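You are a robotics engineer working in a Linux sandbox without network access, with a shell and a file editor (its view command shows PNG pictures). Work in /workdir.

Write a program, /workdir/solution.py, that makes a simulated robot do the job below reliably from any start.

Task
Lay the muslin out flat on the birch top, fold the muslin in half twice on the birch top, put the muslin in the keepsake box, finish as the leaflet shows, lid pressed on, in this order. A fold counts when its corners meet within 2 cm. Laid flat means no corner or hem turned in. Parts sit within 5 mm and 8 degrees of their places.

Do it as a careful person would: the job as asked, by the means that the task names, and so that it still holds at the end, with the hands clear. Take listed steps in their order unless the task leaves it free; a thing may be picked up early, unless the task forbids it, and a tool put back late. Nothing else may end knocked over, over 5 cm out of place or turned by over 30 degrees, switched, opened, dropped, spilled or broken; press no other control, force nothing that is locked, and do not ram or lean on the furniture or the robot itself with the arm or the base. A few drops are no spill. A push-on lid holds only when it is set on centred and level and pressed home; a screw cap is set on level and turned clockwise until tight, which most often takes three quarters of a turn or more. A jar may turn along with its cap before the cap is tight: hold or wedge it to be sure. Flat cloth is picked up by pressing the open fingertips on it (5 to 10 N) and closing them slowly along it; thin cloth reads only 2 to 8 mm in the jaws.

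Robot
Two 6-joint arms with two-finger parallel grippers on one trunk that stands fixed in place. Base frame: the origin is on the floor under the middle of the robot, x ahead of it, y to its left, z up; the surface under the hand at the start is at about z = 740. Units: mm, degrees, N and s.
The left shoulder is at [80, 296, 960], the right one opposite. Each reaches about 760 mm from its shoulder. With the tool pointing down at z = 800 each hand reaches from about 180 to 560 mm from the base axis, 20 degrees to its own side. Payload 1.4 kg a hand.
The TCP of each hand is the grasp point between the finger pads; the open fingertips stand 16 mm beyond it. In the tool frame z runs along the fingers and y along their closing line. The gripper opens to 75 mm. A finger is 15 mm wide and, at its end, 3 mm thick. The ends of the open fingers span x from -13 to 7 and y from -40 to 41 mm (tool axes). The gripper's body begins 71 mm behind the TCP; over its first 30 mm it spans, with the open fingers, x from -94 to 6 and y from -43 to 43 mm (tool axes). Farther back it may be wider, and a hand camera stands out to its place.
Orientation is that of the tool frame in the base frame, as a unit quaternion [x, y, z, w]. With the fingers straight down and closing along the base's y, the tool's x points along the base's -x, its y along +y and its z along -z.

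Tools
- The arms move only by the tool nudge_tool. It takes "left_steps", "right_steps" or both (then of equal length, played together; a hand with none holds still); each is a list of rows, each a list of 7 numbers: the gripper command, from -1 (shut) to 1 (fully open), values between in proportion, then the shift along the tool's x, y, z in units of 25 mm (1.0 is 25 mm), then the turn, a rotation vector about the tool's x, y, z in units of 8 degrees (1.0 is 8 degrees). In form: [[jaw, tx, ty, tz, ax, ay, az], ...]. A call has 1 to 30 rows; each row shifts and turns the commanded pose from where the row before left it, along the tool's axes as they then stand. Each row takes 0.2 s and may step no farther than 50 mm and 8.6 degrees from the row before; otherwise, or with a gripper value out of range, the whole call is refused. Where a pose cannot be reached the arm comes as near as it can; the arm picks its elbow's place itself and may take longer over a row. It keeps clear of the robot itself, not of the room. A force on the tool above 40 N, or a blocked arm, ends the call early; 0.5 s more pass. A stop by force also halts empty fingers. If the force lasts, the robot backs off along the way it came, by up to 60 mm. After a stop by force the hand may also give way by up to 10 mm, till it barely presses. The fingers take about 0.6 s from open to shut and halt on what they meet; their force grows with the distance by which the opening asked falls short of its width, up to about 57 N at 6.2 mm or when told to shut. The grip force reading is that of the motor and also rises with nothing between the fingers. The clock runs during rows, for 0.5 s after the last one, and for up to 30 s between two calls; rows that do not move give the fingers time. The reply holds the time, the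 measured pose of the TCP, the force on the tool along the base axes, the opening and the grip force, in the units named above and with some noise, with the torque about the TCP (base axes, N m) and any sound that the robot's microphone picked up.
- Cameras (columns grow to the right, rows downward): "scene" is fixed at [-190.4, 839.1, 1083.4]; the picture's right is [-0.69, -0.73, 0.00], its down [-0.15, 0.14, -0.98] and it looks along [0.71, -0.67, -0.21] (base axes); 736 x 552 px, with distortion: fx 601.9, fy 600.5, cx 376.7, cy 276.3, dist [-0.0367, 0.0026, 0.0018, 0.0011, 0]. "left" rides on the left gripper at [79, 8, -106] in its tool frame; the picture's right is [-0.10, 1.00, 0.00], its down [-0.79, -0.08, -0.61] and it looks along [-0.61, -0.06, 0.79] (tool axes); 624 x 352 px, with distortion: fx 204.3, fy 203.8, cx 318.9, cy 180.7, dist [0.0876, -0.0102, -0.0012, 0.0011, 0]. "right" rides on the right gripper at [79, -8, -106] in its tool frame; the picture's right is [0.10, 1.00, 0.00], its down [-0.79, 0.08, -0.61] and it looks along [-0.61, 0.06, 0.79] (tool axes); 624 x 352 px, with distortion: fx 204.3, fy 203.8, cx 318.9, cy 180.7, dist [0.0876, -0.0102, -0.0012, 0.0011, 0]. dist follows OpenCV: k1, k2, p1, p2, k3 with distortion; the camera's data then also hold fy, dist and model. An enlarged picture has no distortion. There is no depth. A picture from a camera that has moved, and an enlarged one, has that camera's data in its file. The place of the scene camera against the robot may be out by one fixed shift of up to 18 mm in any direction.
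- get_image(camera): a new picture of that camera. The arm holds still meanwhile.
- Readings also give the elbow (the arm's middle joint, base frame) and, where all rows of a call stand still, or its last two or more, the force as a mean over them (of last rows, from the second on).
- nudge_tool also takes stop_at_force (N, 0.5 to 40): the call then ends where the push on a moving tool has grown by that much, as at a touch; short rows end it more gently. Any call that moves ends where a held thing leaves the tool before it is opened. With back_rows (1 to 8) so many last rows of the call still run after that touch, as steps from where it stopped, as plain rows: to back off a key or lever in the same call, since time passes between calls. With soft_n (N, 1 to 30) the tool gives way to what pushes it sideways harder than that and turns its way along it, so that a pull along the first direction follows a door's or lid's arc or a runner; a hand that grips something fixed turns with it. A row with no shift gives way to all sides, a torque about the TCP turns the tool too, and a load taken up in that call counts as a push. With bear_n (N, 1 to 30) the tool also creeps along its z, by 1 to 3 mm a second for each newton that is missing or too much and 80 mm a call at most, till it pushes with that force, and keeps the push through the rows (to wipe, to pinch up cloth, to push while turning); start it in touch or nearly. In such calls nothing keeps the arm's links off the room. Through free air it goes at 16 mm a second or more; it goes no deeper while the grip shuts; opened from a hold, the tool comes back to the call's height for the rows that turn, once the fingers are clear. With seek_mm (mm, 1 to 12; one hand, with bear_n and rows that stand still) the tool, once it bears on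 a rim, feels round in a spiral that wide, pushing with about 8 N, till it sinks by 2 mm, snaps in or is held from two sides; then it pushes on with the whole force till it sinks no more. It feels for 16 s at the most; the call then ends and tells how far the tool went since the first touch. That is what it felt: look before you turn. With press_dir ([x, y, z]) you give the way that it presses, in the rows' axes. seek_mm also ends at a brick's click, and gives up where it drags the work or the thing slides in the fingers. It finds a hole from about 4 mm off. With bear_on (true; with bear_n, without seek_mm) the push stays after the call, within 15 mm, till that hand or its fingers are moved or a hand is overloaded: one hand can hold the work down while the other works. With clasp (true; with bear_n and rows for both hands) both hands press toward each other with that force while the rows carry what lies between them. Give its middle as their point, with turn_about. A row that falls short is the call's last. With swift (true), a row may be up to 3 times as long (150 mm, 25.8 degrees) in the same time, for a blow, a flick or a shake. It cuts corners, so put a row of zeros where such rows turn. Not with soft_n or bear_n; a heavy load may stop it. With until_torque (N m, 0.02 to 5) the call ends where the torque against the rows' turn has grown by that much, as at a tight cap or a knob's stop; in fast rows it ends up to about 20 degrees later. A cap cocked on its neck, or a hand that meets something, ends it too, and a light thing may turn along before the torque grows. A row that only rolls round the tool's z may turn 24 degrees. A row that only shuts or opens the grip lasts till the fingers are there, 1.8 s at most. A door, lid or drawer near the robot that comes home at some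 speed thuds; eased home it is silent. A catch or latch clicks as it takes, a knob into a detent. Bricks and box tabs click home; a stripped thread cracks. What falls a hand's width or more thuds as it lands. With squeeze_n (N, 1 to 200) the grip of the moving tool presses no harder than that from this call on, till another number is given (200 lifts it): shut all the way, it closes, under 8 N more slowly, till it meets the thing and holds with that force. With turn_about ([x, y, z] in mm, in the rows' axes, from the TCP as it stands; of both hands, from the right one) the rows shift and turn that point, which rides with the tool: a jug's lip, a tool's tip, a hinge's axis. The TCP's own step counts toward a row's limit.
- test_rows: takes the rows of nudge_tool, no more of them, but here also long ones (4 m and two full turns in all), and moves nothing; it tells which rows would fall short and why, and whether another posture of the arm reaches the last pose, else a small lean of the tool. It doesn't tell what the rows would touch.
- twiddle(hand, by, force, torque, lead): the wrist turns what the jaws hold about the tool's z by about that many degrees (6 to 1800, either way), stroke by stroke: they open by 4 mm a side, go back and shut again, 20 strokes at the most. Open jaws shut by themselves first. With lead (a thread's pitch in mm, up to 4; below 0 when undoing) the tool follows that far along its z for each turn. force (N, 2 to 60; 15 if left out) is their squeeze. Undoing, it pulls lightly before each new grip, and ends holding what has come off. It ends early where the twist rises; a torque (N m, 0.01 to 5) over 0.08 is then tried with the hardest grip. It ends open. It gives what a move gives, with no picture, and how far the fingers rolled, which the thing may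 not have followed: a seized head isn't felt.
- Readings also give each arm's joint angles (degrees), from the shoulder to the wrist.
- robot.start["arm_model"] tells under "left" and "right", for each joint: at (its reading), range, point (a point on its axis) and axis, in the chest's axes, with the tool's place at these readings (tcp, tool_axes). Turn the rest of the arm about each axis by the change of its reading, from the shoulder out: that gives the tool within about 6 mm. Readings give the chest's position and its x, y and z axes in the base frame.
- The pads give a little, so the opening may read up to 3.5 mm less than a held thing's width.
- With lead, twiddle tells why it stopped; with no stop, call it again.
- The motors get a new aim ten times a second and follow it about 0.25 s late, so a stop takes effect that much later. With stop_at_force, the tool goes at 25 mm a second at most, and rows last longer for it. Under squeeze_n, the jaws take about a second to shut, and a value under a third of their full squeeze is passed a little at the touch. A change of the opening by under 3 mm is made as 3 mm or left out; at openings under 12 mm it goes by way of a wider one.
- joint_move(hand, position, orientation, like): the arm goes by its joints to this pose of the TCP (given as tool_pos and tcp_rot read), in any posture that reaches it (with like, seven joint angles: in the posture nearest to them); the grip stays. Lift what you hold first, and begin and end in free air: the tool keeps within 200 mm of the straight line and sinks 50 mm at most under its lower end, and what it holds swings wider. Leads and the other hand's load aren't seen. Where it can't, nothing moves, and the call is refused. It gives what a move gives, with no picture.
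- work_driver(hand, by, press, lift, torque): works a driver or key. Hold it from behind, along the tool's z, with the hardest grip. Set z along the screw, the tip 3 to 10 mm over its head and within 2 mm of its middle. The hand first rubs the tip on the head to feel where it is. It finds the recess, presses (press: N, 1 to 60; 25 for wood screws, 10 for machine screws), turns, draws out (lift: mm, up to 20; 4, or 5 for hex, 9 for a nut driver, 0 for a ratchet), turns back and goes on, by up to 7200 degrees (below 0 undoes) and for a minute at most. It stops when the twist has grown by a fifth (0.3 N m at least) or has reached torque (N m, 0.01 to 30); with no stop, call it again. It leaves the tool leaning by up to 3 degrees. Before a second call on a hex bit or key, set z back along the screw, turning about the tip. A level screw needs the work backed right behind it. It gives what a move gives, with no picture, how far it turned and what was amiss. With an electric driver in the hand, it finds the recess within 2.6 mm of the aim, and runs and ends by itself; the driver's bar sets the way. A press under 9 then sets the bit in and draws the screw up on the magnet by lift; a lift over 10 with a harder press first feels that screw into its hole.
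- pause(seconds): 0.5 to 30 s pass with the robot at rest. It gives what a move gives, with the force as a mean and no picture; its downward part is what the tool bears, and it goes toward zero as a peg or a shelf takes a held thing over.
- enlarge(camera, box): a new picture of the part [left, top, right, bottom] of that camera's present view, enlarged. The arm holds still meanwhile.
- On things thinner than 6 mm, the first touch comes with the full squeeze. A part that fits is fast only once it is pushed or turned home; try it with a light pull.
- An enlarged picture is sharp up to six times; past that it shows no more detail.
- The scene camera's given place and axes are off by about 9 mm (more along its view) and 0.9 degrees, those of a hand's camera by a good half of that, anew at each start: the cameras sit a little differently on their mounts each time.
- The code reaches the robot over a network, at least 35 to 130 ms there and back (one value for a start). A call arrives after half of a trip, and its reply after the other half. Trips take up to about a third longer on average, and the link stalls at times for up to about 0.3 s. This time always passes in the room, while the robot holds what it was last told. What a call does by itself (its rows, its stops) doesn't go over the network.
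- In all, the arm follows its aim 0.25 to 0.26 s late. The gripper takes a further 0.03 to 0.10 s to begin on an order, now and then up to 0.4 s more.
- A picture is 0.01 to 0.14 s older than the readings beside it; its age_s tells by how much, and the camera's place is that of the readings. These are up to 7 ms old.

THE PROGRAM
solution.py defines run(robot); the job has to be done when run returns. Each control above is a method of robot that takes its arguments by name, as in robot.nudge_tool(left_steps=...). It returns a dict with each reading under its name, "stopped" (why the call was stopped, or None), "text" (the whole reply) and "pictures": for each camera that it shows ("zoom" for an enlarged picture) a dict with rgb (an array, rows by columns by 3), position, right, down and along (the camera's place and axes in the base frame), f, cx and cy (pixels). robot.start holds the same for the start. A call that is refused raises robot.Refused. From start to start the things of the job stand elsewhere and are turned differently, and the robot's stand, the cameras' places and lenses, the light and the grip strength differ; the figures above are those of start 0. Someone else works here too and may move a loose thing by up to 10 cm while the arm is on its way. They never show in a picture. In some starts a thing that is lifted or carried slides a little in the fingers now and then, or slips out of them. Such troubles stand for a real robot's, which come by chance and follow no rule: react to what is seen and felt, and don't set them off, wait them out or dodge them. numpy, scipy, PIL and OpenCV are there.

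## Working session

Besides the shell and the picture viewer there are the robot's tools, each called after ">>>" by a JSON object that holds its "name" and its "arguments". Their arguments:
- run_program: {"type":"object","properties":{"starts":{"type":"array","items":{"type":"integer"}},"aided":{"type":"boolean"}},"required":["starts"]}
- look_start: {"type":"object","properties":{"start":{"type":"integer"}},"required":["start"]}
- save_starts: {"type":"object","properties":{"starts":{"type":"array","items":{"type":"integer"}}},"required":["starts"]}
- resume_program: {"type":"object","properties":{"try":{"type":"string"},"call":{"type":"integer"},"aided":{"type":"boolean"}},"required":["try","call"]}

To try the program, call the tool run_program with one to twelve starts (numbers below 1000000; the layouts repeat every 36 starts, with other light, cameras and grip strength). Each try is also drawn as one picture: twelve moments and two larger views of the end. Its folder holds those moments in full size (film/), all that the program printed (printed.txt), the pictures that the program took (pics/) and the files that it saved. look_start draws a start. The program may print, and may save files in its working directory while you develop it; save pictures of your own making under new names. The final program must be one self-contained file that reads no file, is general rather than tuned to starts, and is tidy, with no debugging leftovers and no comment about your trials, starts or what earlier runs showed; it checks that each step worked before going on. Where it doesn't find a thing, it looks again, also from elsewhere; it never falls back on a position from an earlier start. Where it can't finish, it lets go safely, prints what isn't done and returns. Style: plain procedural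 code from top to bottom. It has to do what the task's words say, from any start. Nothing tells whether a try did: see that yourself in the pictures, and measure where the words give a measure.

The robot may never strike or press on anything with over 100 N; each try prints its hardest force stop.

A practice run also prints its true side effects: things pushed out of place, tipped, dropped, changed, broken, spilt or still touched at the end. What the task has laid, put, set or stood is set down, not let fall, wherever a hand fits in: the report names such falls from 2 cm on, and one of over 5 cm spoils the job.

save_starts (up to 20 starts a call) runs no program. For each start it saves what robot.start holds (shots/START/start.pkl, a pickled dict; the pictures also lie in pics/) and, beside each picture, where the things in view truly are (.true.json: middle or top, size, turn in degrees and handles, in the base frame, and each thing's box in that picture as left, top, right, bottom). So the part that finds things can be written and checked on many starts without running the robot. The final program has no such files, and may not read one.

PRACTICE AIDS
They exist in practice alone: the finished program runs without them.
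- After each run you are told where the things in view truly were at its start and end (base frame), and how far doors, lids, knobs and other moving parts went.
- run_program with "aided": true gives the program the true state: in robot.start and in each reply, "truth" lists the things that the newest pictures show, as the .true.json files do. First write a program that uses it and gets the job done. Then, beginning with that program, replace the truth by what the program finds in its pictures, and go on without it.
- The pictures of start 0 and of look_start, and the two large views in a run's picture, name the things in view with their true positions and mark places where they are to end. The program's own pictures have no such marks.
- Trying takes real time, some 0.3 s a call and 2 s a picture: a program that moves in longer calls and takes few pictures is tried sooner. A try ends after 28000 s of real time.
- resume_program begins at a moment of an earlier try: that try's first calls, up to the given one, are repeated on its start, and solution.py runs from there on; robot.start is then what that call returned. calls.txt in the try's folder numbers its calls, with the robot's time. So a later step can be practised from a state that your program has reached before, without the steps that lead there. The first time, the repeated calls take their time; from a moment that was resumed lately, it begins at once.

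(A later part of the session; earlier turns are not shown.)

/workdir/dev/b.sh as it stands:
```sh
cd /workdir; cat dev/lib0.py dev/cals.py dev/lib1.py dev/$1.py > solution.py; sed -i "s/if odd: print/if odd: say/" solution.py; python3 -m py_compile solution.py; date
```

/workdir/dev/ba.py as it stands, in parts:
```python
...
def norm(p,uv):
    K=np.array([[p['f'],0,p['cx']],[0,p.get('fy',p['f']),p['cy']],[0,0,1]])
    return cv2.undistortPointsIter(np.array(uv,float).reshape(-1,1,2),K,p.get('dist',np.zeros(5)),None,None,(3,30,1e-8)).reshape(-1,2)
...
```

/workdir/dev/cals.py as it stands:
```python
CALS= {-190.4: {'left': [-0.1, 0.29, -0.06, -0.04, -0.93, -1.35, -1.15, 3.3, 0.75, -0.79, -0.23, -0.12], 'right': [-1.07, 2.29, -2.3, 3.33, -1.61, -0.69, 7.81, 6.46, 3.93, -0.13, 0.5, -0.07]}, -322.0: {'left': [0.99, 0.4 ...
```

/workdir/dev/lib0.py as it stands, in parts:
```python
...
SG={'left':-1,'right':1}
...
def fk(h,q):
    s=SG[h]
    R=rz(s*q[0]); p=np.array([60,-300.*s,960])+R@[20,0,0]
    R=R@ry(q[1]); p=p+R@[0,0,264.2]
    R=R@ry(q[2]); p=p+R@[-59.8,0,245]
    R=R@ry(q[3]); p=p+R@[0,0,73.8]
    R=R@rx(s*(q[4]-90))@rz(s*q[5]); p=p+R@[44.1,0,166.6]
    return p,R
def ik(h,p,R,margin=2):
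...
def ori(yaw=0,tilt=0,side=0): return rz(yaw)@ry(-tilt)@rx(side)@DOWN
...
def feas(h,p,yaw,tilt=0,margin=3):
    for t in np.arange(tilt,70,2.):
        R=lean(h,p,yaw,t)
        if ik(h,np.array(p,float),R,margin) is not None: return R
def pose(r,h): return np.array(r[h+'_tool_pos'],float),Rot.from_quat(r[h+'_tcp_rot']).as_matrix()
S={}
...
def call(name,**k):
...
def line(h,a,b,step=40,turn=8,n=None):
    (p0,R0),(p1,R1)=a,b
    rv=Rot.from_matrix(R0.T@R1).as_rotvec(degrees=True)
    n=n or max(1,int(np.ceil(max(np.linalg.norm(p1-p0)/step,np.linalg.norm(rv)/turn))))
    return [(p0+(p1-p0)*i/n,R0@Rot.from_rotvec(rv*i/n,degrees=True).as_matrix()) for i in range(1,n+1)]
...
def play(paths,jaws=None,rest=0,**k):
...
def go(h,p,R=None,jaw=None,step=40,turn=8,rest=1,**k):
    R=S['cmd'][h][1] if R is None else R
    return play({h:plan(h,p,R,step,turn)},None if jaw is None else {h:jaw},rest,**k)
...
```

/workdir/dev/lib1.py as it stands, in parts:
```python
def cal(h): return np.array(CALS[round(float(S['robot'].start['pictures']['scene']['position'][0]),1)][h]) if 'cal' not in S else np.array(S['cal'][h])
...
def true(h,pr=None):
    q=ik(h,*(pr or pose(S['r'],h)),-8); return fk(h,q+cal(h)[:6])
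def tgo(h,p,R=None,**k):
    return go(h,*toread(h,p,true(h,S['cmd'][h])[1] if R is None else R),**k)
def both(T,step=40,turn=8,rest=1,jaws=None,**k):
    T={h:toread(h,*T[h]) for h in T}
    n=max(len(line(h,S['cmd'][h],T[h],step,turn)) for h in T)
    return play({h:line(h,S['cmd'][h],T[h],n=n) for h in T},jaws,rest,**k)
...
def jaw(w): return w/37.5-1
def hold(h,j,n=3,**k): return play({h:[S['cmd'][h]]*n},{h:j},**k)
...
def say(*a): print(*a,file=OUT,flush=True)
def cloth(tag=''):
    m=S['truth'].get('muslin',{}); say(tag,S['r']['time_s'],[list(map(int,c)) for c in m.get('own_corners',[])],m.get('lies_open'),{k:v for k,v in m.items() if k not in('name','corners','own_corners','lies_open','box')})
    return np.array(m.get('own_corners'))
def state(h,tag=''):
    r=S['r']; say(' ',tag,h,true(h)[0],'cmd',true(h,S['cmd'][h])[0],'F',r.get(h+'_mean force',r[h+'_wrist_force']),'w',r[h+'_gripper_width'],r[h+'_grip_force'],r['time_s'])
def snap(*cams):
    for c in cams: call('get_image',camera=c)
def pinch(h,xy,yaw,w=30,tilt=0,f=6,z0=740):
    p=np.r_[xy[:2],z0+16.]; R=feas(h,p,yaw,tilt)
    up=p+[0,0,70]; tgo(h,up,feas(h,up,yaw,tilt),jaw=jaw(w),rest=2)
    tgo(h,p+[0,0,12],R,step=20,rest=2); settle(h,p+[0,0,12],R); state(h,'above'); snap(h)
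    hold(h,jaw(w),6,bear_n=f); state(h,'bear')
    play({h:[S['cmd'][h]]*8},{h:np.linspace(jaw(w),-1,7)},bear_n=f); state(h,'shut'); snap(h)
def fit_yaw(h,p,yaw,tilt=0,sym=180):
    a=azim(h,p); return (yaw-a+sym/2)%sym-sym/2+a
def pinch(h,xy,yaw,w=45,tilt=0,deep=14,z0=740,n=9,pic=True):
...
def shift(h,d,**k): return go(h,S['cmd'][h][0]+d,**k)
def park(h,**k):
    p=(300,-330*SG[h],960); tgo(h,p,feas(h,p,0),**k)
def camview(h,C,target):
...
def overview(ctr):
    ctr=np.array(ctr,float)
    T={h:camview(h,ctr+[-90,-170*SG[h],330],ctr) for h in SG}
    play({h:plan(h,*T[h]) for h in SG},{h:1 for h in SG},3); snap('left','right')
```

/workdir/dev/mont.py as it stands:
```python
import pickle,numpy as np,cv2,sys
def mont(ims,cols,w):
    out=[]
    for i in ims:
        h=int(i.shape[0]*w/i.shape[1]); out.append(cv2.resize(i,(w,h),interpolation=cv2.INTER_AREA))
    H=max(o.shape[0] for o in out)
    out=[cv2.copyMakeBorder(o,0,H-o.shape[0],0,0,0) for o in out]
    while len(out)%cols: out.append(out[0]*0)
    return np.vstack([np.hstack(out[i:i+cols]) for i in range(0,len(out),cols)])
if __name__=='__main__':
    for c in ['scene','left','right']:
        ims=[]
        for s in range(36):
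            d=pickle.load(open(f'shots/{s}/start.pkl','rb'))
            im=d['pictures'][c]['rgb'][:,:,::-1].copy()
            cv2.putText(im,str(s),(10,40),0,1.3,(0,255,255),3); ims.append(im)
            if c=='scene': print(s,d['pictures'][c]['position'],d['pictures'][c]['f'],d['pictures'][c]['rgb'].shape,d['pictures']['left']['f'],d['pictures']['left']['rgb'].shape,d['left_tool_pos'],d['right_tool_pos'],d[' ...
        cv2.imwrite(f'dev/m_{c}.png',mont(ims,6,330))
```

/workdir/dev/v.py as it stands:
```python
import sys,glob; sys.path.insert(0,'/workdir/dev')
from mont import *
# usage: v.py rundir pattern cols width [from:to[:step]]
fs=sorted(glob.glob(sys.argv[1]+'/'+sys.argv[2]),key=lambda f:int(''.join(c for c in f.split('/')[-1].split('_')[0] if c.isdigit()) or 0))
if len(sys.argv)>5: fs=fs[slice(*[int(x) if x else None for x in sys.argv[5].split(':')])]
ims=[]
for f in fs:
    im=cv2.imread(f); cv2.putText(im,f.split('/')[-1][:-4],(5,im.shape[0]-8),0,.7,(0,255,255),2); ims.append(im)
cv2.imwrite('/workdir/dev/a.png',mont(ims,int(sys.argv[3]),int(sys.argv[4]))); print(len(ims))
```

```bash
cd /workdir; for f in runs/008_start*/out.txt; do echo $f; grep -v "above\|   left\|   right" $f | cut -c1-130; done; python3 dev/v.py runs/008_start29 'pics/*t.png' 4 470 2:
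```

```text
runs/008_start0/out.txt
pre 5.9 [[354, 88, 747], [394, 5, 741], [508, -1, 742], [453, 124, 741]] 0.21 {'centre': [444.0, 51.0, 758.0], 'top_z': 792.0}
yaw -97.0283962389496
  down left [453.3 108.9 756.4] cmd [449.  112.2 742. ] F [-1.1, 1.1, 4.6] w 45.0 0.2 11.7
  shut left [455.8 108.9 756. ] cmd [449.  112.2 742. ] F [-1.08, 0.87, 4.61] w 1.9 57.1 16.1
pre 19.6 [[356, 87, 748], [394, 4, 741], [586, 71, 746], [456, 145, 774]] 0.27 {'centre': [462.0, 72.0, 763.0], 'top_z': 816.0}
yaw -8.054414446381749
  !! 22.3 ['right hand out of reach, approached as far as the arm can: row 10 (row 10: the arm would meet the other arm; short by 
  !! 23.1 ['right hand out of reach, approached as far as the arm can: row 1 (row 1: the arm would meet the other arm; short by 21
  !! 23.8 ['right hand out of reach, approached as far as the arm can: row 1 (row 1: the arm would meet the other arm; short by 29
  down right [357.8  -0.3 751.2] cmd [357.1  -2.8 740.7] F [0.1, -0.8, 5.2] w 45.0 0.1 27.2
  shut right [358.4  -0.6 751.1] cmd [357.1  -2.8 740.7] F [-1.51, -2.6, 5.43] w 0.0 39.9 30.0
pre 32.8 [[361, 106, 749], [401, 18, 742], [586, 74, 746], [456, 145, 774]] 0.26 {'centre': [464.0, 81.0, 762.0], 'top_z': 817.0}
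yaw -13.642914775990064
  !! 33.7 ['right hand out of reach, approached as far as the arm can: row 1 (row 1: the arm would meet the other arm; short by 25
  !! 34.5 ['right hand out of reach, approached as far as the arm can: row 1 (row 1: the arm would meet the other arm; short by 20
  !! 35.3 ['right hand out of reach, approached as far as the arm can: row 1 (row 1: the arm would meet the other arm; short by 37
  down right [362.2  11.7 751.5] cmd [359.3   8.9 741.3] F [1.0, -0.7, 3.8] w 45.0 0.3 37.5
  shut right [362.2   9.9 751.4] cmd [359.3   8.9 741.3] F [-0.15, -1.31, 4.09] w 0.0 41.9 41.0
pre 43.6 [[364, 120, 748], [401, 28, 742], [586, 75, 746], [457, 146, 774]] 0.26 {'centre': [464.0, 85.0, 762.0], 'top_z': 817.0}
yaw -19.29004621918874
  !! 44.5 ['right hand out of reach, approached as far as the arm can: row 1 (row 1: the arm would meet the other arm; short by 12
  !! 45.3 ['right hand out of reach, approached as far as the arm can: row 1 (row 1: the arm would meet the other arm; short by 11
  !! 46.1 ['right hand out of reach, approached as far as the arm can: row 1 (row 1: the arm would meet the other arm; short by 39
  down right [361.4  13.6 753.5] cmd [356.6   9.7 741.4] F [-0.4, -0.2, 1.7] w 45.0 0.1 48.1
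  shut right [360.8  11.6 751.8] cmd [356.6   9.7 741.4] F [0.15, 0.39, 1.71] w 0.0 44.1 51.5
  !! 54.0 ['right hand out of reach, approached as far as the arm can: row 2 (row 2: the arm would meet the other arm; short by 5.
  !! 54.9 ['right hand out of reach, approached as far as the arm can: row 1 (row 1: the arm would meet the other arm; short by 39
  !! 55.6 ['right hand out of reach, approached as far as the arm can: row 1 (row 1: the arm would meet the other arm; short by 14
two 420 850 85 55.6 [[364, 121, 748], [400, 29, 742], [584, 90, 746], [447, 150, 777]] 0.26 {'centre': [461.0, 89.0, 762.0], 'top_
two 420 1010 95 58.1 [[475, 145, 774], [440, 77, 758], [452, 185, 889], [409, 167, 993]] 0.13 {'centre': [446.0, 134.0, 899.0], 't
two 420 1010 103 59.6 [[472, 143, 775], [430, 77, 761], [451, 184, 890], [409, 168, 995]] 0.13 {'centre': [443.0, 135.0, 900.0], '
two 420 1010 110 60.9 [[474, 152, 776], [433, 84, 761], [451, 193, 891], [410, 176, 996]] 0.13 {'centre': [445.0, 142.0, 901.0], '
two 560 1000 103 62.7 [[599, 140, 786], [553, 90, 772], [579, 195, 910], [553, 169, 996]] 0.13 {'centre': [576.0, 141.0, 912.0], '
two 480 880 103 64.9 [[587, 177, 741], [587, 76, 741], [510, 193, 767], [476, 178, 879]] 0.19 {'centre': [518.0, 131.0, 798.0], 't
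two 400 800 103 66.8 [[582, 173, 741], [587, 78, 741], [535, 209, 742], [394, 175, 788]] 0.27 {'centre': [489.0, 137.0, 765.0], 't
  !! 67.7 ['left hand out of reach, approached as far as the arm can: row 1 (row 1: the arm would meet the other arm; short by 10.
two 340 762 103 67.7 [[580, 174, 741], [587, 78, 741], [531, 211, 742], [387, 175, 784]] 0.27 {'centre': [486.0, 137.0, 764.0], 't
two 330 830 110 70.8 [[581, 174, 741], [587, 78, 741], [541, 210, 743], [389, 199, 741]] 0.3 {'centre': [485.0, 140.0, 757.0], 'to
end 73.1 [[581, 174, 741], [587, 78, 741], [541, 210, 743], [389, 199, 741]] 0.3 {'centre': [485.0, 140.0, 757.0], 'top_z': 790.0}
runs/008_start22/out.txt
pre 6.0 [[392, 55, 746], [423, 11, 741], [543, -6, 742], [512, 146, 741]] 0.23 {'centre': [480.0, 44.0, 760.0], 'top_z': 800.0}
yaw -107.41797079220284
  down left [508.  131.6 753.5] cmd [506.5 135.1 742. ] F [-2.2, -0.4, 3.9] w 44.9 0.0 12.0
  shut left [512.8 131.7 753.9] cmd [506.5 135.1 742. ] F [-1.83, 0.11, 3.47] w 2.1 5.3 21.0
pre 24.6 [[389, 47, 748], [423, 4, 741], [589, 38, 743], [444, 141, 770]] 0.24 {'centre': [483.0, 57.0, 767.0], 'top_z': 826.0}
yaw 6.072456407207703
  !! 27.6 ['right hand out of reach, approached as far as the arm can: row 11 (row 11: the arm would meet the other arm; short by 
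  !! 28.3 ['right hand out of reach, approached as far as the arm can: row 1 (row 1: the arm would meet the other arm; short by 22
  !! 29.1 ['right hand out of reach, approached as far as the arm can: row 1 (row 1: the arm would meet the other arm; short by 31
  !! 29.9 ['right hand out of reach, approached as far as the arm can: row 1 (row 1: the arm would meet the other arm; short by 10
  down right [393.3   8.7 850.1] cmd [393.3   8.7 850.1] F [-5.2, -4.2, -0.2] w 45.0 0.1 29.9
  shut right [393.1   8.5 849.7] cmd [393.3   8.7 850.1] F [-5.55, -4.89, -0.52] w 0.0 34.9 33.6
pre 36.3 [[389, 47, 748], [423, 4, 741], [589, 38, 743], [444, 142, 770]] 0.24 {'centre': [483.0, 58.0, 767.0], 'top_z': 826.0}
yaw 6.674469047117576
  !! 37.2 ['right hand out of reach, approached as far as the arm can: row 1 (row 1: the arm would meet the other arm; short by 9.
  !! 38.0 ['right hand out of reach, approached as far as the arm can: row 1 (row 1: the arm would meet the other arm; short by 21
  !! 38.8 ['right hand out of reach, approached as far as the arm can: row 1 (row 1: the arm would meet the other arm; short by 30
  !! 39.5 ['right hand out of reach, approached as far as the arm can: row 1 (row 1: the arm would meet the other arm; short by 8.
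  down right [395.5  17.  890.3] cmd [395.5  17.  890.3] F [-2.6, -3.9, -1.5] w 45.0 0.1 39.5
  shut right [395.4  17.2 890.3] cmd [395.5  17.  890.3] F [-4.4, -4.35, -0.76] w 0.0 38.5 43.0
runs/008_start29/out.txt
pre 6.0 [[389, 49, 745], [432, -26, 741], [535, 10, 741], [506, 140, 741]] 0.24 {'centre': [473.0, 27.0, 759.0], 'top_z': 807.0}
yaw -106.27967320213052
  down left [503.  125.9 753. ] cmd [501.  127.8 742. ] F [-1.5, 0.8, 5.5] w 45.0 0.1 12.2
  shut left [503.8 126.5 753.1] cmd [501.  127.8 742. ] F [-1.6, 0.67, 3.99] w 1.7 51.5 16.7
pre 20.4 [[382, 39, 746], [432, -27, 741], [539, 12, 741], [457, 144, 791]] 0.22 {'centre': [469.0, 34.0, 761.0], 'top_z': 804.0}
yaw -3.2892426784918243
  !! 23.1 ['right hand out of reach, approached as far as the arm can: row 10 (row 10: the arm would meet the other arm; short by 
  !! 23.9 ['right hand out of reach, approached as far as the arm can: row 1 (row 1: the arm would meet the other arm; short by 20
  !! 24.7 ['right hand out of reach, approached as far as the arm can: row 1 (row 1: the arm would meet the other arm; short by 32
  !! 25.5 ['right hand out of reach, approached as far as the arm can: row 1 (row 1: the arm would meet the other arm; short by 6.
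  down right [386.3  -3.1 847.1] cmd [386.3  -3.1 847.1] F [-3.2, -3.5, 1.3] w 45.0 0.0 25.5
  shut right [387.   -2.1 846.3] cmd [386.3  -3.1 847.1] F [-3.06, -3.02, 0.26] w 0.0 38.5 29.3
pre 32.0 [[382, 38, 746], [432, -27, 741], [542, 12, 741], [457, 145, 791]] 0.22 {'centre': [469.0, 34.0, 761.0], 'top_z': 804.0}
yaw -2.6324348689864863
  !! 33.0 ['right hand out of reach, approached as far as the arm can: row 1 (row 1: the arm would meet the other arm; short by 18
  !! 33.7 ['right hand out of reach, approached as far as the arm can: row 1 (row 1: the arm would meet the other arm; short by 21
  !! 34.5 ['right hand out of reach, approached as far as the arm can: row 1 (row 1: the arm would meet the other arm; short by 30
  !! 35.3 ['right hand out of reach, approached as far as the arm can: row 1 (row 1: the arm would meet the other arm; short by 9.
  down right [385.7   0.4 891.4] cmd [385.7   0.4 891.4] F [-1.4, -2.8, -1.4] w 45.0 0.1 35.3
  shut right [387.8   1.5 894. ] cmd [385.7   0.4 891.4] F [-1.2, -1.2, -0.76] w 0.0 39.6 39.0
10
```

View /workdir/dev/a.png

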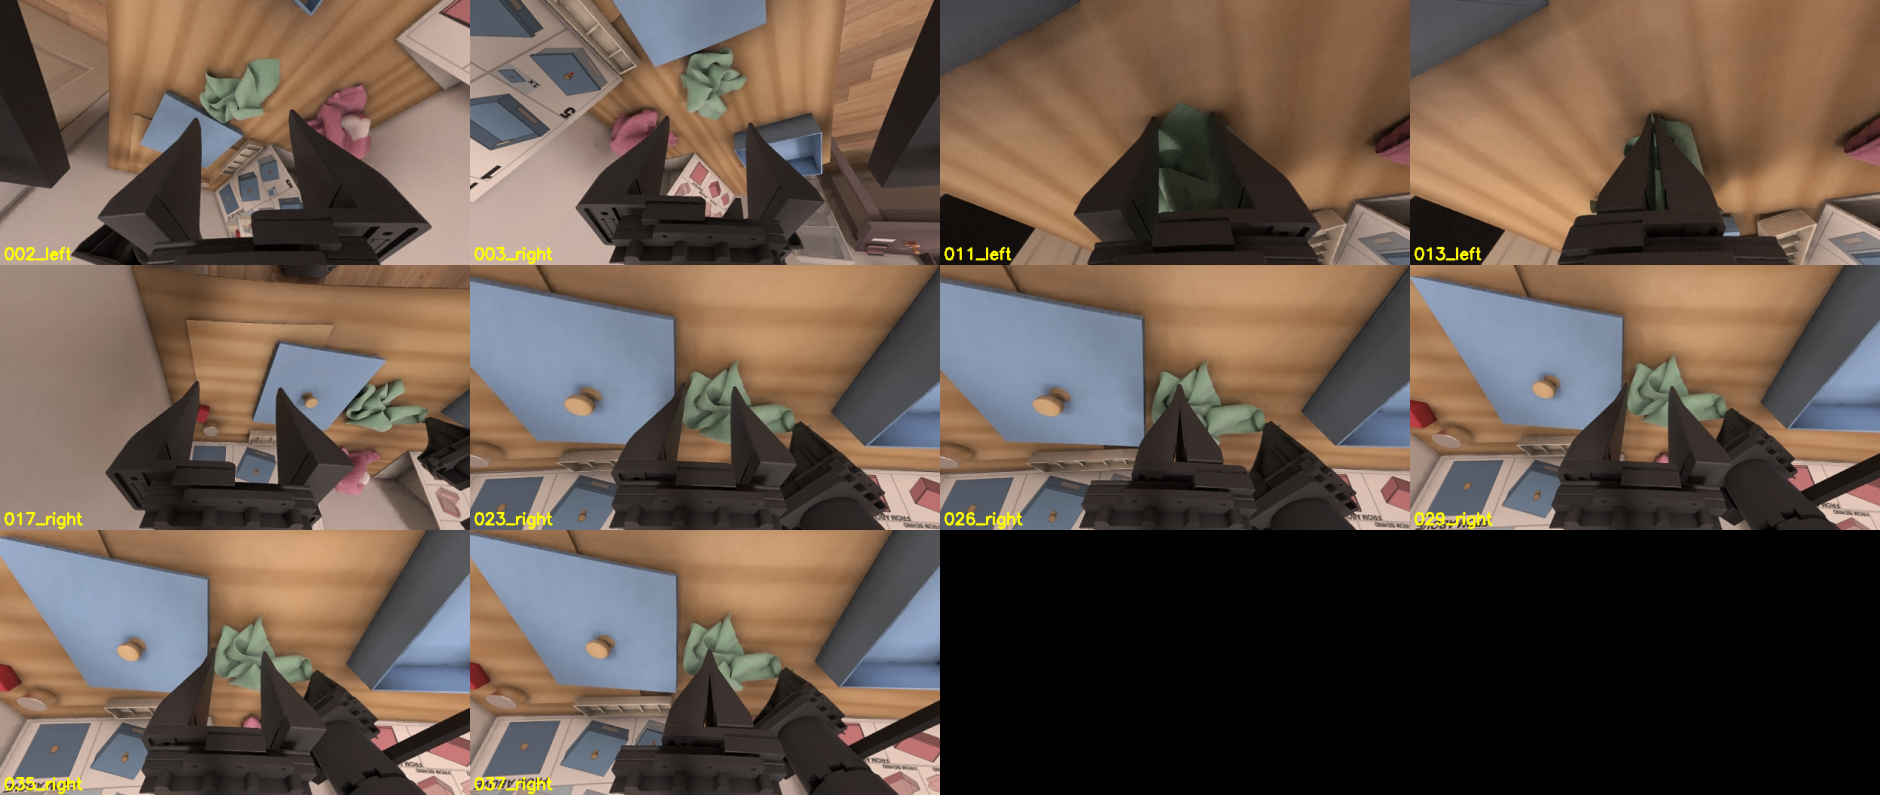

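```bash
cd /workdir
cat > dev/e4.py <<'E'
def zoom(h,P,size):
    p=call('get_image',camera=h)['pictures'][h]; a=cal(h)
    t,Q=true(h); t0,Q0=pose(S['r'],h); C=t+Q@(Q0.T@(p['position']-t0)+a[6:9]); R=Q@Q0.T@np.array([p['right'],p['down'],p['along']]).T
    X=R.T@(np.array(P)-C); u=X[:2]/X[2]*204*(1+.0876*(X[:2]@X[:2])/X[2]**2)+[319,181]; w=size/X[2]*204/2
    call('enlarge',camera=h,box=[int(max(0,u[0]-w)),int(max(0,u[1]-w*.56)),int(min(624,u[0]+w)),int(min(352,u[1]+w*.56))])
def geo():
    T=dict(S['truth']); park('left'); c=lambda n:np.array(T[n]['centre'])
    t=c('little tray'); b=c('keepsake box'); l=c('keepsake lid')
    for h,P,d,sz in [('right',t,(-90,0,210),250),('right',t,(-180,-40,190),250),('right',t,(-100,90,220),250),('right',c('tooth tin'),(-150,60,200),110),('right',c('toy brick'),(-100,60,200),110),('right',l+[0,0,10],(-130,30,190),90),('left',b+[65,95,10],(-150,-150,200),130),('left',b+[65,-95,10],(-150,130,200),130),('left',b+[65,95,10],(-90,-25,230),130),('left',l,(-60,260,140),110)]:
        if h=='left' and 'pk' not in S: park('right'); S['pk']=1
        try: p,R=camview(h,P+d,P)
        except TypeError: say('no',P,d); continue
        go(h,p,R,rest=4); zoom(h,P,sz); say(P,d,p)
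def dyn():
    park('left')
    h='right'; A=np.array([480,-50,860.]); R=feas(h,A,30,15)
    def rep(tag,n=3):
        o=[pose(S['r'],h)[0]-S['cmd'][h][0]]
        for i in range(n): call('pause',seconds=.5); o.append(pose(S['r'],h)[0]-S['cmd'][h][0])
        say(tag,*o,Rot.from_matrix(pose(S['r'],h)[1]@S['cmd'][h][1].T).as_rotvec(degrees=True))
    for d in [(-120,-120,0),(0,-100,60),(-60,60,40)]:
        B=A+d; RB=feas(h,B,20,10)
        go(h,B,RB); go(h,A,R,rest=0); rep('plain')
        go(h,B,RB); P=line(h,S['cmd'][h],(A,R),n=100); play({h:[P[int(round(100*(1-(1-i/7)**2)))-1] for i in range(1,8)]}); rep('ease')
        go(h,B,RB); go(h,A,R,rest=0); q=ik(h,A,R); 
        play({h:[fk(h,q+a*np.array([.7,1,-1,1,1,1])) for a in (1.2,1.2,-1,-1,.8,.8,-.6,-.6,.4,.4,-.2,-.2,0)]}); rep('dither',1)
        for i in range(4):
            e=A-pose(S['r'],h)[0]; go(h,S['cmd'][h][0]+.8*e,rest=0); say('  fix',pose(S['r'],h)[0]-A)
    r=call('joint_move',hand=h,position=[400,-150,880],orientation=Rot.from_matrix(ori(20,10)).as_quat().tolist()); say(r['text'][:900]); S['cmd'][h]=np.array([400,-150,880.]),ori(20,10); rep('joint')
    for ax in np.eye(3):
        o=[]
        for s in [1]*6+[-1]*6: shift(h,2*s*ax,rest=0); o.append((pose(S['r'],h)[0]-[400,-150,880])@ax)
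        say('steps',ax,np.array(o))
def corner(h,k,w=45,tilt=15,yaws=None):
    for t in range(3):
        c=cloth('pre'); m=np.array(S['truth']['muslin']['centre'])
        d=m[:2]-c[k,:2]; d/=np.linalg.norm(d)
        yaw=fit_yaw(h,c[k],np.degrees(np.arctan2(d[1],d[0]))) if yaws is None else yaws
        say('yaw',yaw)
        if pinch(h,c[k,:2]+(14+5*t)*d,yaw,w,n=3,tilt=tilt): return yaw
        hold(h,jaw(40)); shift(h,[0,0,60]); snap(h)
def lay():
    park('right')
    corner('left',3,tilt=0)
    shift('left',[0,0,40]); p=(430,165,850); tgo('left',p,ori(-10,10,-25)); snap('right'); 
    corner('right',0,yaws=30)
    shift('right',[0,0,40])
    def two(x,z,half,y=70,tilt=15,**k):
        T={h:np.array([x,y-half*SG[h],z]) for h in SG}
        both({h:(T[h],feas(h,T[h],25*SG[h],tilt)) for h in SG},**k); snap('scene'); cloth(f'two {x} {z} {half}'); state('left'); state('right')
    two(420,860,85); two(420,1010,95,rest=2); two(420,1010,103,rest=1); snap('left','right'); two(420,1010,110,rest=1)
    two(560,1000,103); two(480,880,103,step=25); two(400,800,103,step=25); two(340,762,103,step=20)
    play({h:[S['cmd'][h]]*2 for h in SG},{h:jaw(30) for h in SG}); two(330,830,110)
    overview((450,60,740)); cloth('end')
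def main(robot):
    k=list(CALS).index(round(float(robot.start['pictures']['scene']['position'][0]),1))
    [dyn,lay,geo,lay][k]()
E
bash dev/b.sh e4
```

```text
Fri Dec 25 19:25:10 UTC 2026
```

>>> {"name": "run_program", "arguments": {"starts": [0,22,26,29], "aided": true}}

```text
start 0: the program ran to its end; ended at 104 s after 95 calls; force stops 0; side effects: none; picture: runs/009_start0/film.png
truly, at the start (base frame, mm): muslin middle [444.0, 51.0, 758.0], its own corners [[354.0, 88.0, 747.0], [394.0, 5.0, 741.0], [508.0, -1.0, 742.0], [453.0, 124.0, 741.0]], 21% lying open; birch top top [536.0, -5.0, 740.0], turned -90.0 degrees; keepsake box inside top [375.0, 315.0, 744.0], turned -90.0 degrees; little tray middle [563.0, -230.0, 756.0], turned -98.0 degrees; tooth tin middle [582.0, -390.0, 757.0], turned 61.0 degrees; toy brick middle [463.0, -378.0, 758.0], turned -91.0 degrees; keepsake lid middle [376.0, -148.0, 769.0], turned -102.0 degrees; room light switch middle [300.0, -483.0, 1150.0], slid to -0.0 (shut 0.0, open 4.0); keepsake box middle [375.0, 315.0, 775.0], turned -90.0 degrees; lid board middle [434.0, -245.0, 743.0], turned -98.0 degrees
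truly, at the end (base frame, mm): muslin middle [444.0, 51.0, 758.0], its own corners [[354.0, 88.0, 747.0], [394.0, 5.0, 741.0], [508.0, -1.0, 742.0], [453.0, 124.0, 741.0]], 21% lying open; birch top top [536.0, -5.0, 740.0], turned -90.0 degrees; keepsake box inside top [375.0, 315.0, 744.0], turned -90.0 degrees; little tray middle [563.0, -230.0, 756.0], turned -98.0 degrees; tooth tin middle [582.0, -390.0, 757.0], turned 61.0 degrees; toy brick middle [463.0, -378.0, 758.0], turned -91.0 degrees; keepsake lid middle [376.0, -148.0, 769.0], turned -102.0 degrees; lid board middle [434.0, -245.0, 743.0], turned -98.0 degrees; keepsake box middle [375.0, 315.0, 775.0], turned -90.0 degrees; leaflet middle [749.0, -275.0, 873.0], turned -90.0 degrees; pink baby t-shirt middle [741.0, 88.0, 770.0], its own corners (two of the hem, then the upper outer ends) [[681.0, 52.0, 742.0], [722.0, 73.0, 741.0], [817.0, 38.0, 744.0], [698.0, 179.0, 741.0]], the middle of its top edge [816.0, 132.0, 749.0], 24% lying open; room light switch middle [300.0, -483.0, 1150.0], slid to -0.0 (shut 0.0, open 4.0)
truly, parts that move: room light switch slides from 0 (shut) to 4 (open) mm: -0 at the start, -0 to -0 on the way, -0 at the end; pink kit box left front ear turns from 90 (shut) to 0 (open) degrees: -0 at the start, -0 to -0 on the way, -0 at the end

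start 22: the program ran to its end; ended at 50 s after 43 calls; force stops 0; side effects: none; picture: runs/009_start22/film.png
truly, at the start (base frame, mm): muslin middle [480.0, 44.0, 760.0], its own corners [[392.0, 55.0, 746.0], [423.0, 11.0, 741.0], [543.0, -6.0, 742.0], [512.0, 146.0, 741.0]], 23% lying open; birch top top [536.0, -5.0, 740.0], turned -90.0 degrees; keepsake box inside top [375.0, 315.0, 744.0], turned -90.0 degrees; little tray middle [582.0, -243.0, 756.0], turned -89.0 degrees; tooth tin middle [545.0, -422.0, 756.0], turned -76.0 degrees; toy brick middle [389.0, -373.0, 758.0], turned -166.0 degrees; keepsake lid middle [369.0, -190.0, 768.0], turned -80.0 degrees; lid board middle [456.0, -277.0, 743.0], turned -89.0 degrees; keepsake box middle [375.0, 315.0, 775.0], turned -90.0 degrees
truly, at the end (base frame, mm): muslin middle [434.0, 80.0, 749.0], its own corners [[327.0, -63.0, 753.0], [511.0, 31.0, 744.0], [458.0, 195.0, 746.0], [330.0, 169.0, 748.0]], 64% lying open; birch top top [536.0, -5.0, 740.0], turned -90.0 degrees; keepsake box inside top [378.0, 323.0, 744.0], turned -90.0 degrees; little tray middle [582.0, -243.0, 756.0], turned -89.0 degrees; tooth tin middle [545.0, -422.0, 756.0], turned -76.0 degrees; toy brick middle [389.0, -373.0, 758.0], turned -166.0 degrees; keepsake lid middle [369.0, -190.0, 768.0], turned -80.0 degrees; keepsake box middle [378.0, 323.0, 775.0], turned -90.0 degrees; lid board middle [456.0, -277.0, 743.0], turned -89.0 degrees; pink baby t-shirt middle [741.0, 88.0, 770.0], its own corners (two of the hem, then the upper outer ends) [[681.0, 52.0, 742.0], [722.0, 73.0, 741.0], [817.0, 38.0, 744.0], [698.0, 179.0, 741.0]], the middle of its top edge [816.0, 132.0, 749.0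], 24% lying open; leaflet middle [736.0, -267.0, 873.0], turned -90.0 degrees

start 26: the program ran to its end; ended at 36 s after 32 calls; force stops 0; side effects: none; picture: runs/009_start26/film.png
truly, at the start (base frame, mm): muslin middle [486.0, 31.0, 763.0], its own corners [[399.0, 41.0, 744.0], [445.0, -4.0, 741.0], [539.0, -44.0, 748.0], [494.0, 129.0, 743.0]], 21% lying open; birch top top [536.0, -5.0, 740.0], turned -90.0 degrees; keepsake box inside top [375.0, 315.0, 744.0], turned -90.0 degrees; little tray middle [599.0, -212.0, 755.0], turned 87.0 degrees; tooth tin middle [599.0, -374.0, 757.0], turned -76.0 degrees; toy brick middle [502.0, -390.0, 758.0], turned -15.0 degrees; keepsake lid middle [388.0, -153.0, 769.0], turned 66.0 degrees; keepsake box middle [375.0, 315.0, 775.0], turned -90.0 degrees; lid board middle [433.0, -262.0, 743.0], turned -90.0 degrees; pink baby t-shirt middle [741.0, 88.0, 770.0], its own corners (two of the hem, then the upper outer ends) [[681.0, 52.0, 742.0], [722.0, 73.0, 741.0], [817.0, 38.0, 744.0], [698.0, 179.0, 741.0]], the middle of its top edge [816.0, 132.0, 749.0], 24% lying open
truly, at the end (base frame, mm): muslin middle [486.0, 31.0, 763.0], its own corners [[399.0, 41.0, 744.0], [445.0, -4.0, 741.0], [539.0, -44.0, 748.0], [494.0, 129.0, 743.0]], 21% lying open; birch top top [536.0, -5.0, 740.0], turned -90.0 degrees; keepsake box inside top [375.0, 315.0, 744.0], turned -90.0 degrees; little tray middle [599.0, -212.0, 755.0], turned 87.0 degrees; tooth tin middle [599.0, -374.0, 757.0], turned -76.0 degrees; toy brick middle [502.0, -390.0, 758.0], turned -15.0 degrees; keepsake lid middle [388.0, -153.0, 769.0], turned 66.0 degrees; room light switch middle [300.0, -483.0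, 1150.0], slid to -0.0 (shut 0.0, open 4.0); lid board middle [433.0, -262.0, 743.0], turned -90.0 degrees; keepsake box middle [375.0, 315.0, 775.0], turned -90.0 degrees; pink baby t-shirt middle [741.0, 88.0, 770.0], its own corners (two of the hem, then the upper outer ends) [[681.0, 52.0, 742.0], [722.0, 73.0, 741.0], [817.0, 38.0, 744.0], [698.0, 179.0, 741.0]], the middle of its top edge [816.0, 132.0, 749.0], 24% lying open
truly, parts that move: room light switch slides from 0 (shut) to 4 (open) mm: -0 at the start, -0 to -0 on the way, -0 at the end

start 29: the program ran to its end; ended at 61 s after 53 calls; force stops 0; side effects: none; picture: runs/009_start29/film.png
truly, at the start (base frame, mm): muslin middle [473.0, 27.0, 759.0], its own corners [[389.0, 49.0, 745.0], [432.0, -26.0, 741.0], [535.0, 10.0, 741.0], [506.0, 140.0, 741.0]], 24% lying open; birch top top [536.0, -5.0, 740.0], turned -90.0 degrees; keepsake box inside top [375.0, 315.0, 744.0], turned -90.0 degrees; little tray middle [608.0, -179.0, 755.0], turned -89.0 degrees; tooth tin middle [568.0, -394.0, 758.0], turned -88.0 degrees; toy brick middle [510.0, -414.0, 758.0], turned 73.0 degrees; keepsake lid middle [430.0, -158.0, 769.0], turned 174.0 degrees; keepsake box middle [375.0, 315.0, 775.0], turned -90.0 degrees; lid board middle [443.0, -288.0, 743.0], turned -88.0 degrees
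truly, at the end (base frame, mm): muslin middle [452.0, 76.0, 747.0], its own corners [[334.0, -49.0, 752.0], [548.0, -43.0, 741.0], [567.0, 201.0, 746.0], [340.0, 177.0, 751.0]], 71% lying open; birch top top [536.0, -5.0, 740.0], turned -90.0 degrees; keepsake box inside top [376.0, 318.0, 744.0], turned -90.0 degrees; little tray middle [608.0, -179.0, 755.0], turned -89.0 degrees; tooth tin middle [568.0, -394.0, 758.0], turned -88.0 degrees; toy brick middle [510.0, -414.0, 758.0], turned 73.0 degrees; keepsake lid middle [429.0, -164.0, 769.0], turned 176.0 degrees; keepsake box middle [376.0, 318.0, 775.0], turned -90.0 degrees; lid board middle [443.0, -288.0, 743.0], turned -88.0 degrees; pink baby t-shirt middle [741.0, 88.0, 770.0], its own corners (two of the hem, then the upper outer ends) [[681.0, 52.0, 742.0], [722.0, 73.0, 741.0], [817.0, 38.0, 744.0], [698.0, 179.0, 741.0]], the middle of its top edge [816.0, 132.0, 749.0], 24% lying open
```

```bash
cd /workdir; for f in runs/009_start*/out.txt; do echo $f; grep -v "above\|^right_\|^left_\|chest" $f | cut -c1-130; done; python3 dev/v.py runs/009_start26 'pics/*zoom.png' 3 624
```

```text
runs/009_start0/out.txt
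plain [ 3.4 -2.2  4.5] [ 3.5 -2.1  4.2] [ 3.4 -2.1  4.1] [ 3.3 -2.1  4.1] [ 0.4 -0.5 -0.5]
ease [ 1.6 -1.9  3.3] [ 1.6 -1.8  3.4] [ 1.6 -1.8  3.4] [ 1.6 -1.7  3.4] [ 0.4 -0.5 -0.9]
dither [ 0.5 -0.8 -0.5] [ 0.5 -0.7 -0.4] [ 0.1  0.2 -0. ]
  fix [ 0.1 -0.3 -0.5]
  fix [ 0.2 -0.4 -0.6]
  fix [ 0.1 -0.1 -0.5]
  fix [ 0.  -0.2  0.4]
plain [ 0.7 -2.7  3.4] [ 0.4 -2.2  3.4] [ 0.4 -2.2  3.4] [ 0.2 -2.5  3.5] [ 0.   0.1 -0.1]
ease [-1.1 -3.8  3.9] [-1.  -3.8  4.2] [-1.  -3.7  4.2] [-1.  -3.6  4.2] [-0.2  0.4 -0.3]
dither [ 0.9 -0.1  0.9] [ 0.9 -0.1  1. ] [ 0.1 -0.  -0.1]
  fix [0.9 0.  1. ]
  fix [0.9 0.4 1.1]
  fix [-1.1 -0.9 -1.8]
  fix [-1.2 -1.1 -2. ]
plain [ 1.3 -0.2 -3.5] [ 1.4 -0.5 -3.6] [ 1.4 -0.5 -3.7] [ 1.3 -0.6 -3.7] [-0.2  0.6 -0.3]
ease [-2.1  1.1 -5.1] [-2.1  1.1 -5.1] [-2.1  1.  -5.1] [-2.1  0.9 -5.1] [-0.4  0.8 -0.3]
dither [-0.3 -0.8 -2. ] [-0.4 -0.9 -2. ] [-0.3  0.2 -0.2]
  fix [-0.7 -0.6 -2.1]
  fix [1.1 0.4 1.8]
  fix [1.3 0.4 1.7]
  fix [-1.1  0.5 -2.4]
time_s: 72.3
joint [-0.8  0.9 -3.5] [-0.8  0.8 -3.7] [-0.9  0.7 -3.7] [-0.9  0.7 -3.7] [-0.4  0.7  0.6]
steps [1. 0. 0.] [-0.9 -0.2  3.1  6.3  8.5 10.4 10.4  8.6  5.6  2.8  1.1 -0.9]
steps [0. 1. 0.] [-0.5  0.1  2.3  5.2  7.8 10.2  9.9  9.   8.   6.9  5.   2.3]
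steps [0. 0. 1.] [-2.6 -1.7 -0.5  1.7  2.9  4.2  4.1  4.   4.1  2.9  1.9  1.2]
runs/009_start22/out.txt
pre 1.4 [[392, 55, 746], [423, 11, 741], [543, -6, 742], [512, 146, 741]] 0.23 {'centre': [480.0, 44.0, 760.0], 'top_z': 800.0}
yaw -107.41797079220284
  down left [508.7 131.8 753.4] cmd [506.2 133.1 742. ] F [-1.5, 0.7, 4.3] w 44.9 0.2 8.7
  shut left [513.3 130.8 753.9] cmd [506.2 133.1 742. ] F [-2.62, 0.6, 3.81] w 5.6 5.9 15.8
pre 20.8 [[396, 60, 741], [444, 4, 741], [527, 196, 742], [411, 161, 806]] 0.28 {'centre': [480.0, 105.0, 783.0], 'top_z': 876.0}
yaw 30
  down right [411.   68.7 759.4] cmd [406.1  65.7 741.9] F [-2.6, -2.7, 6.0] w 45.0 0.0 27.7
  shut right [412.5  70.1 758.4] cmd [406.1  65.7 741.9] F [-2.47, -3.39, 4.29] w 2.0 49.6 30.0
two 420 860 85 32.7 [[404, -32, 846], [457, -21, 748], [467, 178, 742], [408, 171, 817]] 0.28 {'centre': [470.0, 64.0, 808.0], 'to
   left [419.4 155.2 856.3] cmd [420. 155. 860.] F [0.9, 0.1, -0.4] w 1.4 50.3 32.7
   right [419.8 -12.8 856.4] cmd [420. -15. 860.] F [7.3, 6.7, -1.5] w 2.0 49.9 32.7
two 420 1010 95 34.6 [[405, -43, 1003], [445, 12, 813], [413, 190, 897], [405, 177, 966]] 0.2 {'centre': [458.0, 76.0, 949.0], 'to
   left [ 419.4  162.4 1004.9] cmd [ 420.  165. 1010.] F [-5.26, 0.7, -3.52] w 1.4 49.2 34.6
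   right [ 420.5  -25.2 1013.4] cmd [ 420.  -25. 1010.] F [-2.59, -0.97, -0.31] w 2.0 50.2 34.6
two 420 1010 103 35.7 [[403, -51, 1001], [442, 18, 811], [415, 187, 894], [406, 182, 966]] 0.2 {'centre': [458.0, 79.0, 948.0], 't
   left [ 421.5  168.2 1005. ] cmd [ 420.  173. 1010.] F [2.7, -2.2, 0.9] w 1.4 49.4 35.7
   right [ 418.1  -33.  1010.9] cmd [ 420.  -33. 1010.] F [-5.9, -2.7, -5.0] w 2.0 49.9 35.7
two 420 1010 110 37.0 [[404, -57, 996], [448, 26, 805], [415, 195, 893], [402, 187, 966]] 0.2 {'centre': [457.0, 85.0, 947.0], 'to
   left [ 419.4  175.4 1004.7] cmd [ 420.  180. 1010.] F [5.3, -3.0, 2.9] w 1.4 49.9 37.0
   right [ 419.4  -39.1 1005.9] cmd [ 420.  -40. 1010.] F [3.6, 3.1, 2.9] w 2.0 50.4 37.0
two 560 1000 103 38.9 [[544, -40, 986], [578, 34, 815], [563, 199, 903], [551, 187, 967]] 0.18 {'centre': [595.0, 89.0, 955.0], 't
   left [ 557.9  171.7 1007.5] cmd [ 560.  173. 1000.] F [3.9, -1.3, 1.6] w 1.4 49.5 38.9
   right [ 556.1  -27.9 1004.6] cmd [ 560.  -33. 1000.] F [4.0, 3.5, 3.5] w 2.0 49.7 38.9
two 480 880 103 41.2 [[469, -49, 880], [543, 38, 748], [482, 195, 759], [462, 186, 834]] 0.29 {'centre': [532.0, 85.0, 826.0], 'to
   left [477.9 176.1 874.7] cmd [480. 173. 880.] F [9.1, -2.9, -0.1] w 1.4 49.4 41.2
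   right [482.8 -30.9 889.5] cmd [480. -33. 880.] F [-2.7, -1.8, 0.3] w 2.0 50.0 41.2
two 400 800 103 43.1 [[385, -55, 784], [536, 36, 745], [485, 190, 747], [388, 188, 752]] 0.52 {'centre': [480.0, 83.0, 763.0], 'to
   left [400.4 175.7 792.7] cmd [400. 173. 800.] F [5.1, -1.4, -1.1] w 1.4 49.9 43.1
   right [399.5 -34.5 793.5] cmd [400. -33. 800.] F [1.7, 1.2, -0.7] w 2.0 50.3 43.1
two 340 762 103 44.9 [[329, -57, 750], [511, 31, 743], [458, 195, 746], [334, 169, 743]] 0.61 {'centre': [433.0, 79.0, 751.0], 'to
   left [340.5 173.5 758.3] cmd [340. 173. 762.] F [3.3, -0.1, -0.3] w 1.4 50.4 44.9
   right [342.7 -33.9 759.8] cmd [340. -33. 762.] F [5.5, 3.7, -1.4] w 2.0 50.0 44.9
two 330 830 110 47.4 [[327, -63, 753], [511, 31, 744], [458, 195, 746], [330, 169, 748]] 0.64 {'centre': [434.0, 80.0, 749.0], 'to
   left [327.4 179.3 823.7] cmd [330. 180. 830.] F [-1.5, 0.4, -3.2] w 30.4 0.0 47.4
   right [330.2 -43.7 825.3] cmd [330. -40. 830.] F [0.7, -0.4, -1.6] w 30.0 0.0 47.4
end 49.7 [[327, -63, 753], [511, 31, 744], [458, 195, 746], [330, 169, 748]] 0.64 {'centre': [434.0, 80.0, 749.0], 'top_z': 785.0}
runs/009_start26/out.txt
[ 599. -212.  755.] (-90, 0, 210) [ 581.6 -239.5  857.7]
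[ 599. -212.  755.] (-180, -40, 190) [ 530.3 -223.3  879.2]
[ 599. -212.  755.] (-100, 90, 220) [ 565.1 -193.3  885.1]
[ 599. -374.  757.] (-150, 60, 200) [ 553.  -334.5  877.6]
[ 502. -390.  758.] (-100, 60, 200) [ 490.1 -360.3  863.8]
[ 388. -153.  779.] (-130, 30, 190) [ 345.6 -107.1  870.9]
[440. 410. 785.] (-150, -150, 200) [384.7 304.  903.6]
[440. 220. 785.] (-150, 130, 200) [388.1 308.5 906.3]
[440. 410. 785.] (-90, -25, 230) [429.3 405.5 910.9]
[ 388. -153.  769.] (-60, 260, 140) [375.8 -12.4 877.4]
runs/009_start29/out.txt
pre 1.4 [[389, 49, 745], [432, -26, 741], [535, 10, 741], [506, 140, 741]] 0.24 {'centre': [473.0, 27.0, 759.0], 'top_z': 807.0}
yaw -106.27967320213052
  down left [503.2 125.1 753.1] cmd [500.8 127.1 742. ] F [-3.2, 1.0, 4.2] w 45.0 0.2 8.8
  shut left [502.9 125.8 752.9] cmd [500.8 127.1 742. ] F [-2.83, 1.55, 3.41] w 0.0 40.0 15.7
pre 19.0 [[387, 47, 744], [432, -26, 741], [535, 10, 741], [501, 150, 741]] 0.25 {'centre': [473.0, 28.0, 758.0], 'top_z': 804.0}
yaw -102.92599912470595
  down left [497.9 130.5 752.9] cmd [494.5 132.8 742. ] F [-2.1, 0.2, 3.7] w 45.1 0.7 24.4
  shut left [497.9 130.8 752.9] cmd [494.5 132.8 742. ] F [-2.52, 1.07, 3.98] w 1.4 52.4 27.1
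pre 31.4 [[383, 14, 746], [467, -16, 741], [552, 66, 742], [417, 151, 811]] 0.23 {'centre': [463.0, 71.0, 770.0], 'top_z': 854.0}
yaw 30
  down right [395.6  23.6 770.1] cmd [393.1  20.8 742.2] F [-3.7, -2.9, 11.1] w 45.0 0.0 38.3
  shut right [403.2   9.3 768.3] cmd [393.1  20.8 742.2] F [-2.09, -4.09, 10.83] w 1.7 51.8 40.4
two 420 860 85 43.1 [[399, -16, 836], [478, -18, 741], [549, 88, 745], [408, 152, 822]] 0.26 {'centre': [463.0, 63.0, 790.0], 'top
   left [418.  155.4 853.5] cmd [420. 155. 860.] F [1.3, -0.9, -1.7] w 1.3 51.8 43.1
   right [419.1 -13.3 851. ] cmd [420. -15. 860.] F [-0.5, 1.2, -2.1] w 1.6 52.2 43.1
two 420 1010 95 45.0 [[406, -25, 993], [424, 3, 786], [489, 165, 803], [409, 158, 978]] 0.19 {'centre': [455.0, 80.0, 909.0], 'top
   left [ 420.8  164.2 1008.9] cmd [ 420.  165. 1010.] F [-5.12, 1.28, -2.57] w 1.3 52.5 45.0
   right [ 424.5  -24.2 1007.6] cmd [ 420.  -25. 1010.] F [-0.37, 0.72, 0.25] w 1.6 51.8 45.0
two 420 1010 103 46.1 [[402, -36, 997], [436, -34, 787], [489, 158, 799], [409, 164, 976]] 0.18 {'centre': [451.0, 74.0, 911.0], '
   left [ 421.1  170.8 1006.2] cmd [ 420.  173. 1010.] F [4.4, -2.4, 2.9] w 1.3 52.4 46.1
   right [ 421.   -34.4 1011.3] cmd [ 420.  -33. 1010.] F [-5.3, -3.2, -3.5] w 1.6 51.7 46.1
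two 420 1010 110 47.5 [[403, -41, 988], [438, -23, 776], [495, 164, 800], [407, 169, 975]] 0.16 {'centre': [450.0, 79.0, 907.0], '
   left [ 419.9  177.5 1005.4] cmd [ 420.  180. 1010.] F [5.3, -3.2, 2.9] w 1.3 51.8 47.5
   right [ 421.5  -40.5 1002.7] cmd [ 420.  -40. 1010.] F [6.3, 5.2, 4.1] w 1.6 52.4 47.5
two 560 1000 103 49.4 [[541, -34, 984], [555, -37, 799], [619, 165, 803], [551, 155, 971]] 0.15 {'centre': [585.0, 68.0, 916.0], '
   left [ 556.8  167.4 1004.1] cmd [ 560.  173. 1000.] F [-8.5, 2.2, -4.0] w 1.3 52.0 49.4
   right [ 560.4  -32.3 1004.8] cmd [ 560.  -33. 1000.] F [0.7, 0.3, 1.1] w 1.6 51.3 49.4
two 480 880 103 51.6 [[468, -39, 875], [554, -50, 741], [581, 187, 745], [469, 167, 844]] 0.3 {'centre': [528.0, 72.0, 805.0], 'to
   left [480.4 175.2 875.1] cmd [480. 173. 880.] F [7.8, -0.6, 0.0] w 1.2 51.9 51.6
   right [486.9 -33.6 891.6] cmd [480. -33. 880.] F [4.4, 2.2, 2.4] w 1.6 51.8 51.6
two 400 800 103 53.5 [[382, -42, 779], [559, -45, 741], [586, 186, 745], [389, 166, 765]] 0.54 {'centre': [487.0, 73.0, 759.0], 't
   left [399.9 173.4 797.1] cmd [400. 173. 800.] F [5.0, -1.5, -1.3] w 1.2 52.2 53.5
   right [400.7 -36.6 792.7] cmd [400. -33. 800.] F [4.3, 2.2, -2.7] w 1.6 52.3 53.5
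two 340 762 103 55.2 [[335, -37, 754], [548, -43, 741], [567, 201, 745], [340, 177, 742]] 0.68 {'centre': [453.0, 76.0, 749.0], 't
   left [339.7 170.8 758. ] cmd [340. 173. 762.] F [4.1, -0.7, -2.1] w 1.2 51.7 55.2
   right [352.  -32.6 766.7] cmd [340. -33. 762.] F [5.5, 1.5, 0.9] w 1.6 52.3 55.2
two 330 830 110 58.3 [[334, -49, 752], [548, -43, 741], [567, 201, 746], [340, 177, 751]] 0.71 {'centre': [452.0, 76.0, 747.0], 't
   left [328.2 178.5 825.4] cmd [330. 180. 830.] F [0.0, -0.1, -2.9] w 30.2 0.0 58.3
   right [328.3 -42.8 824.6] cmd [330. -40. 830.] F [-0.8, -0.9, -3.5] w 29.6 0.0 58.3
end 60.6 [[334, -49, 752], [548, -43, 741], [567, 201, 746], [340, 177, 751]] 0.71 {'centre': [452.0, 76.0, 747.0], 'top_z': 772.0
10
```

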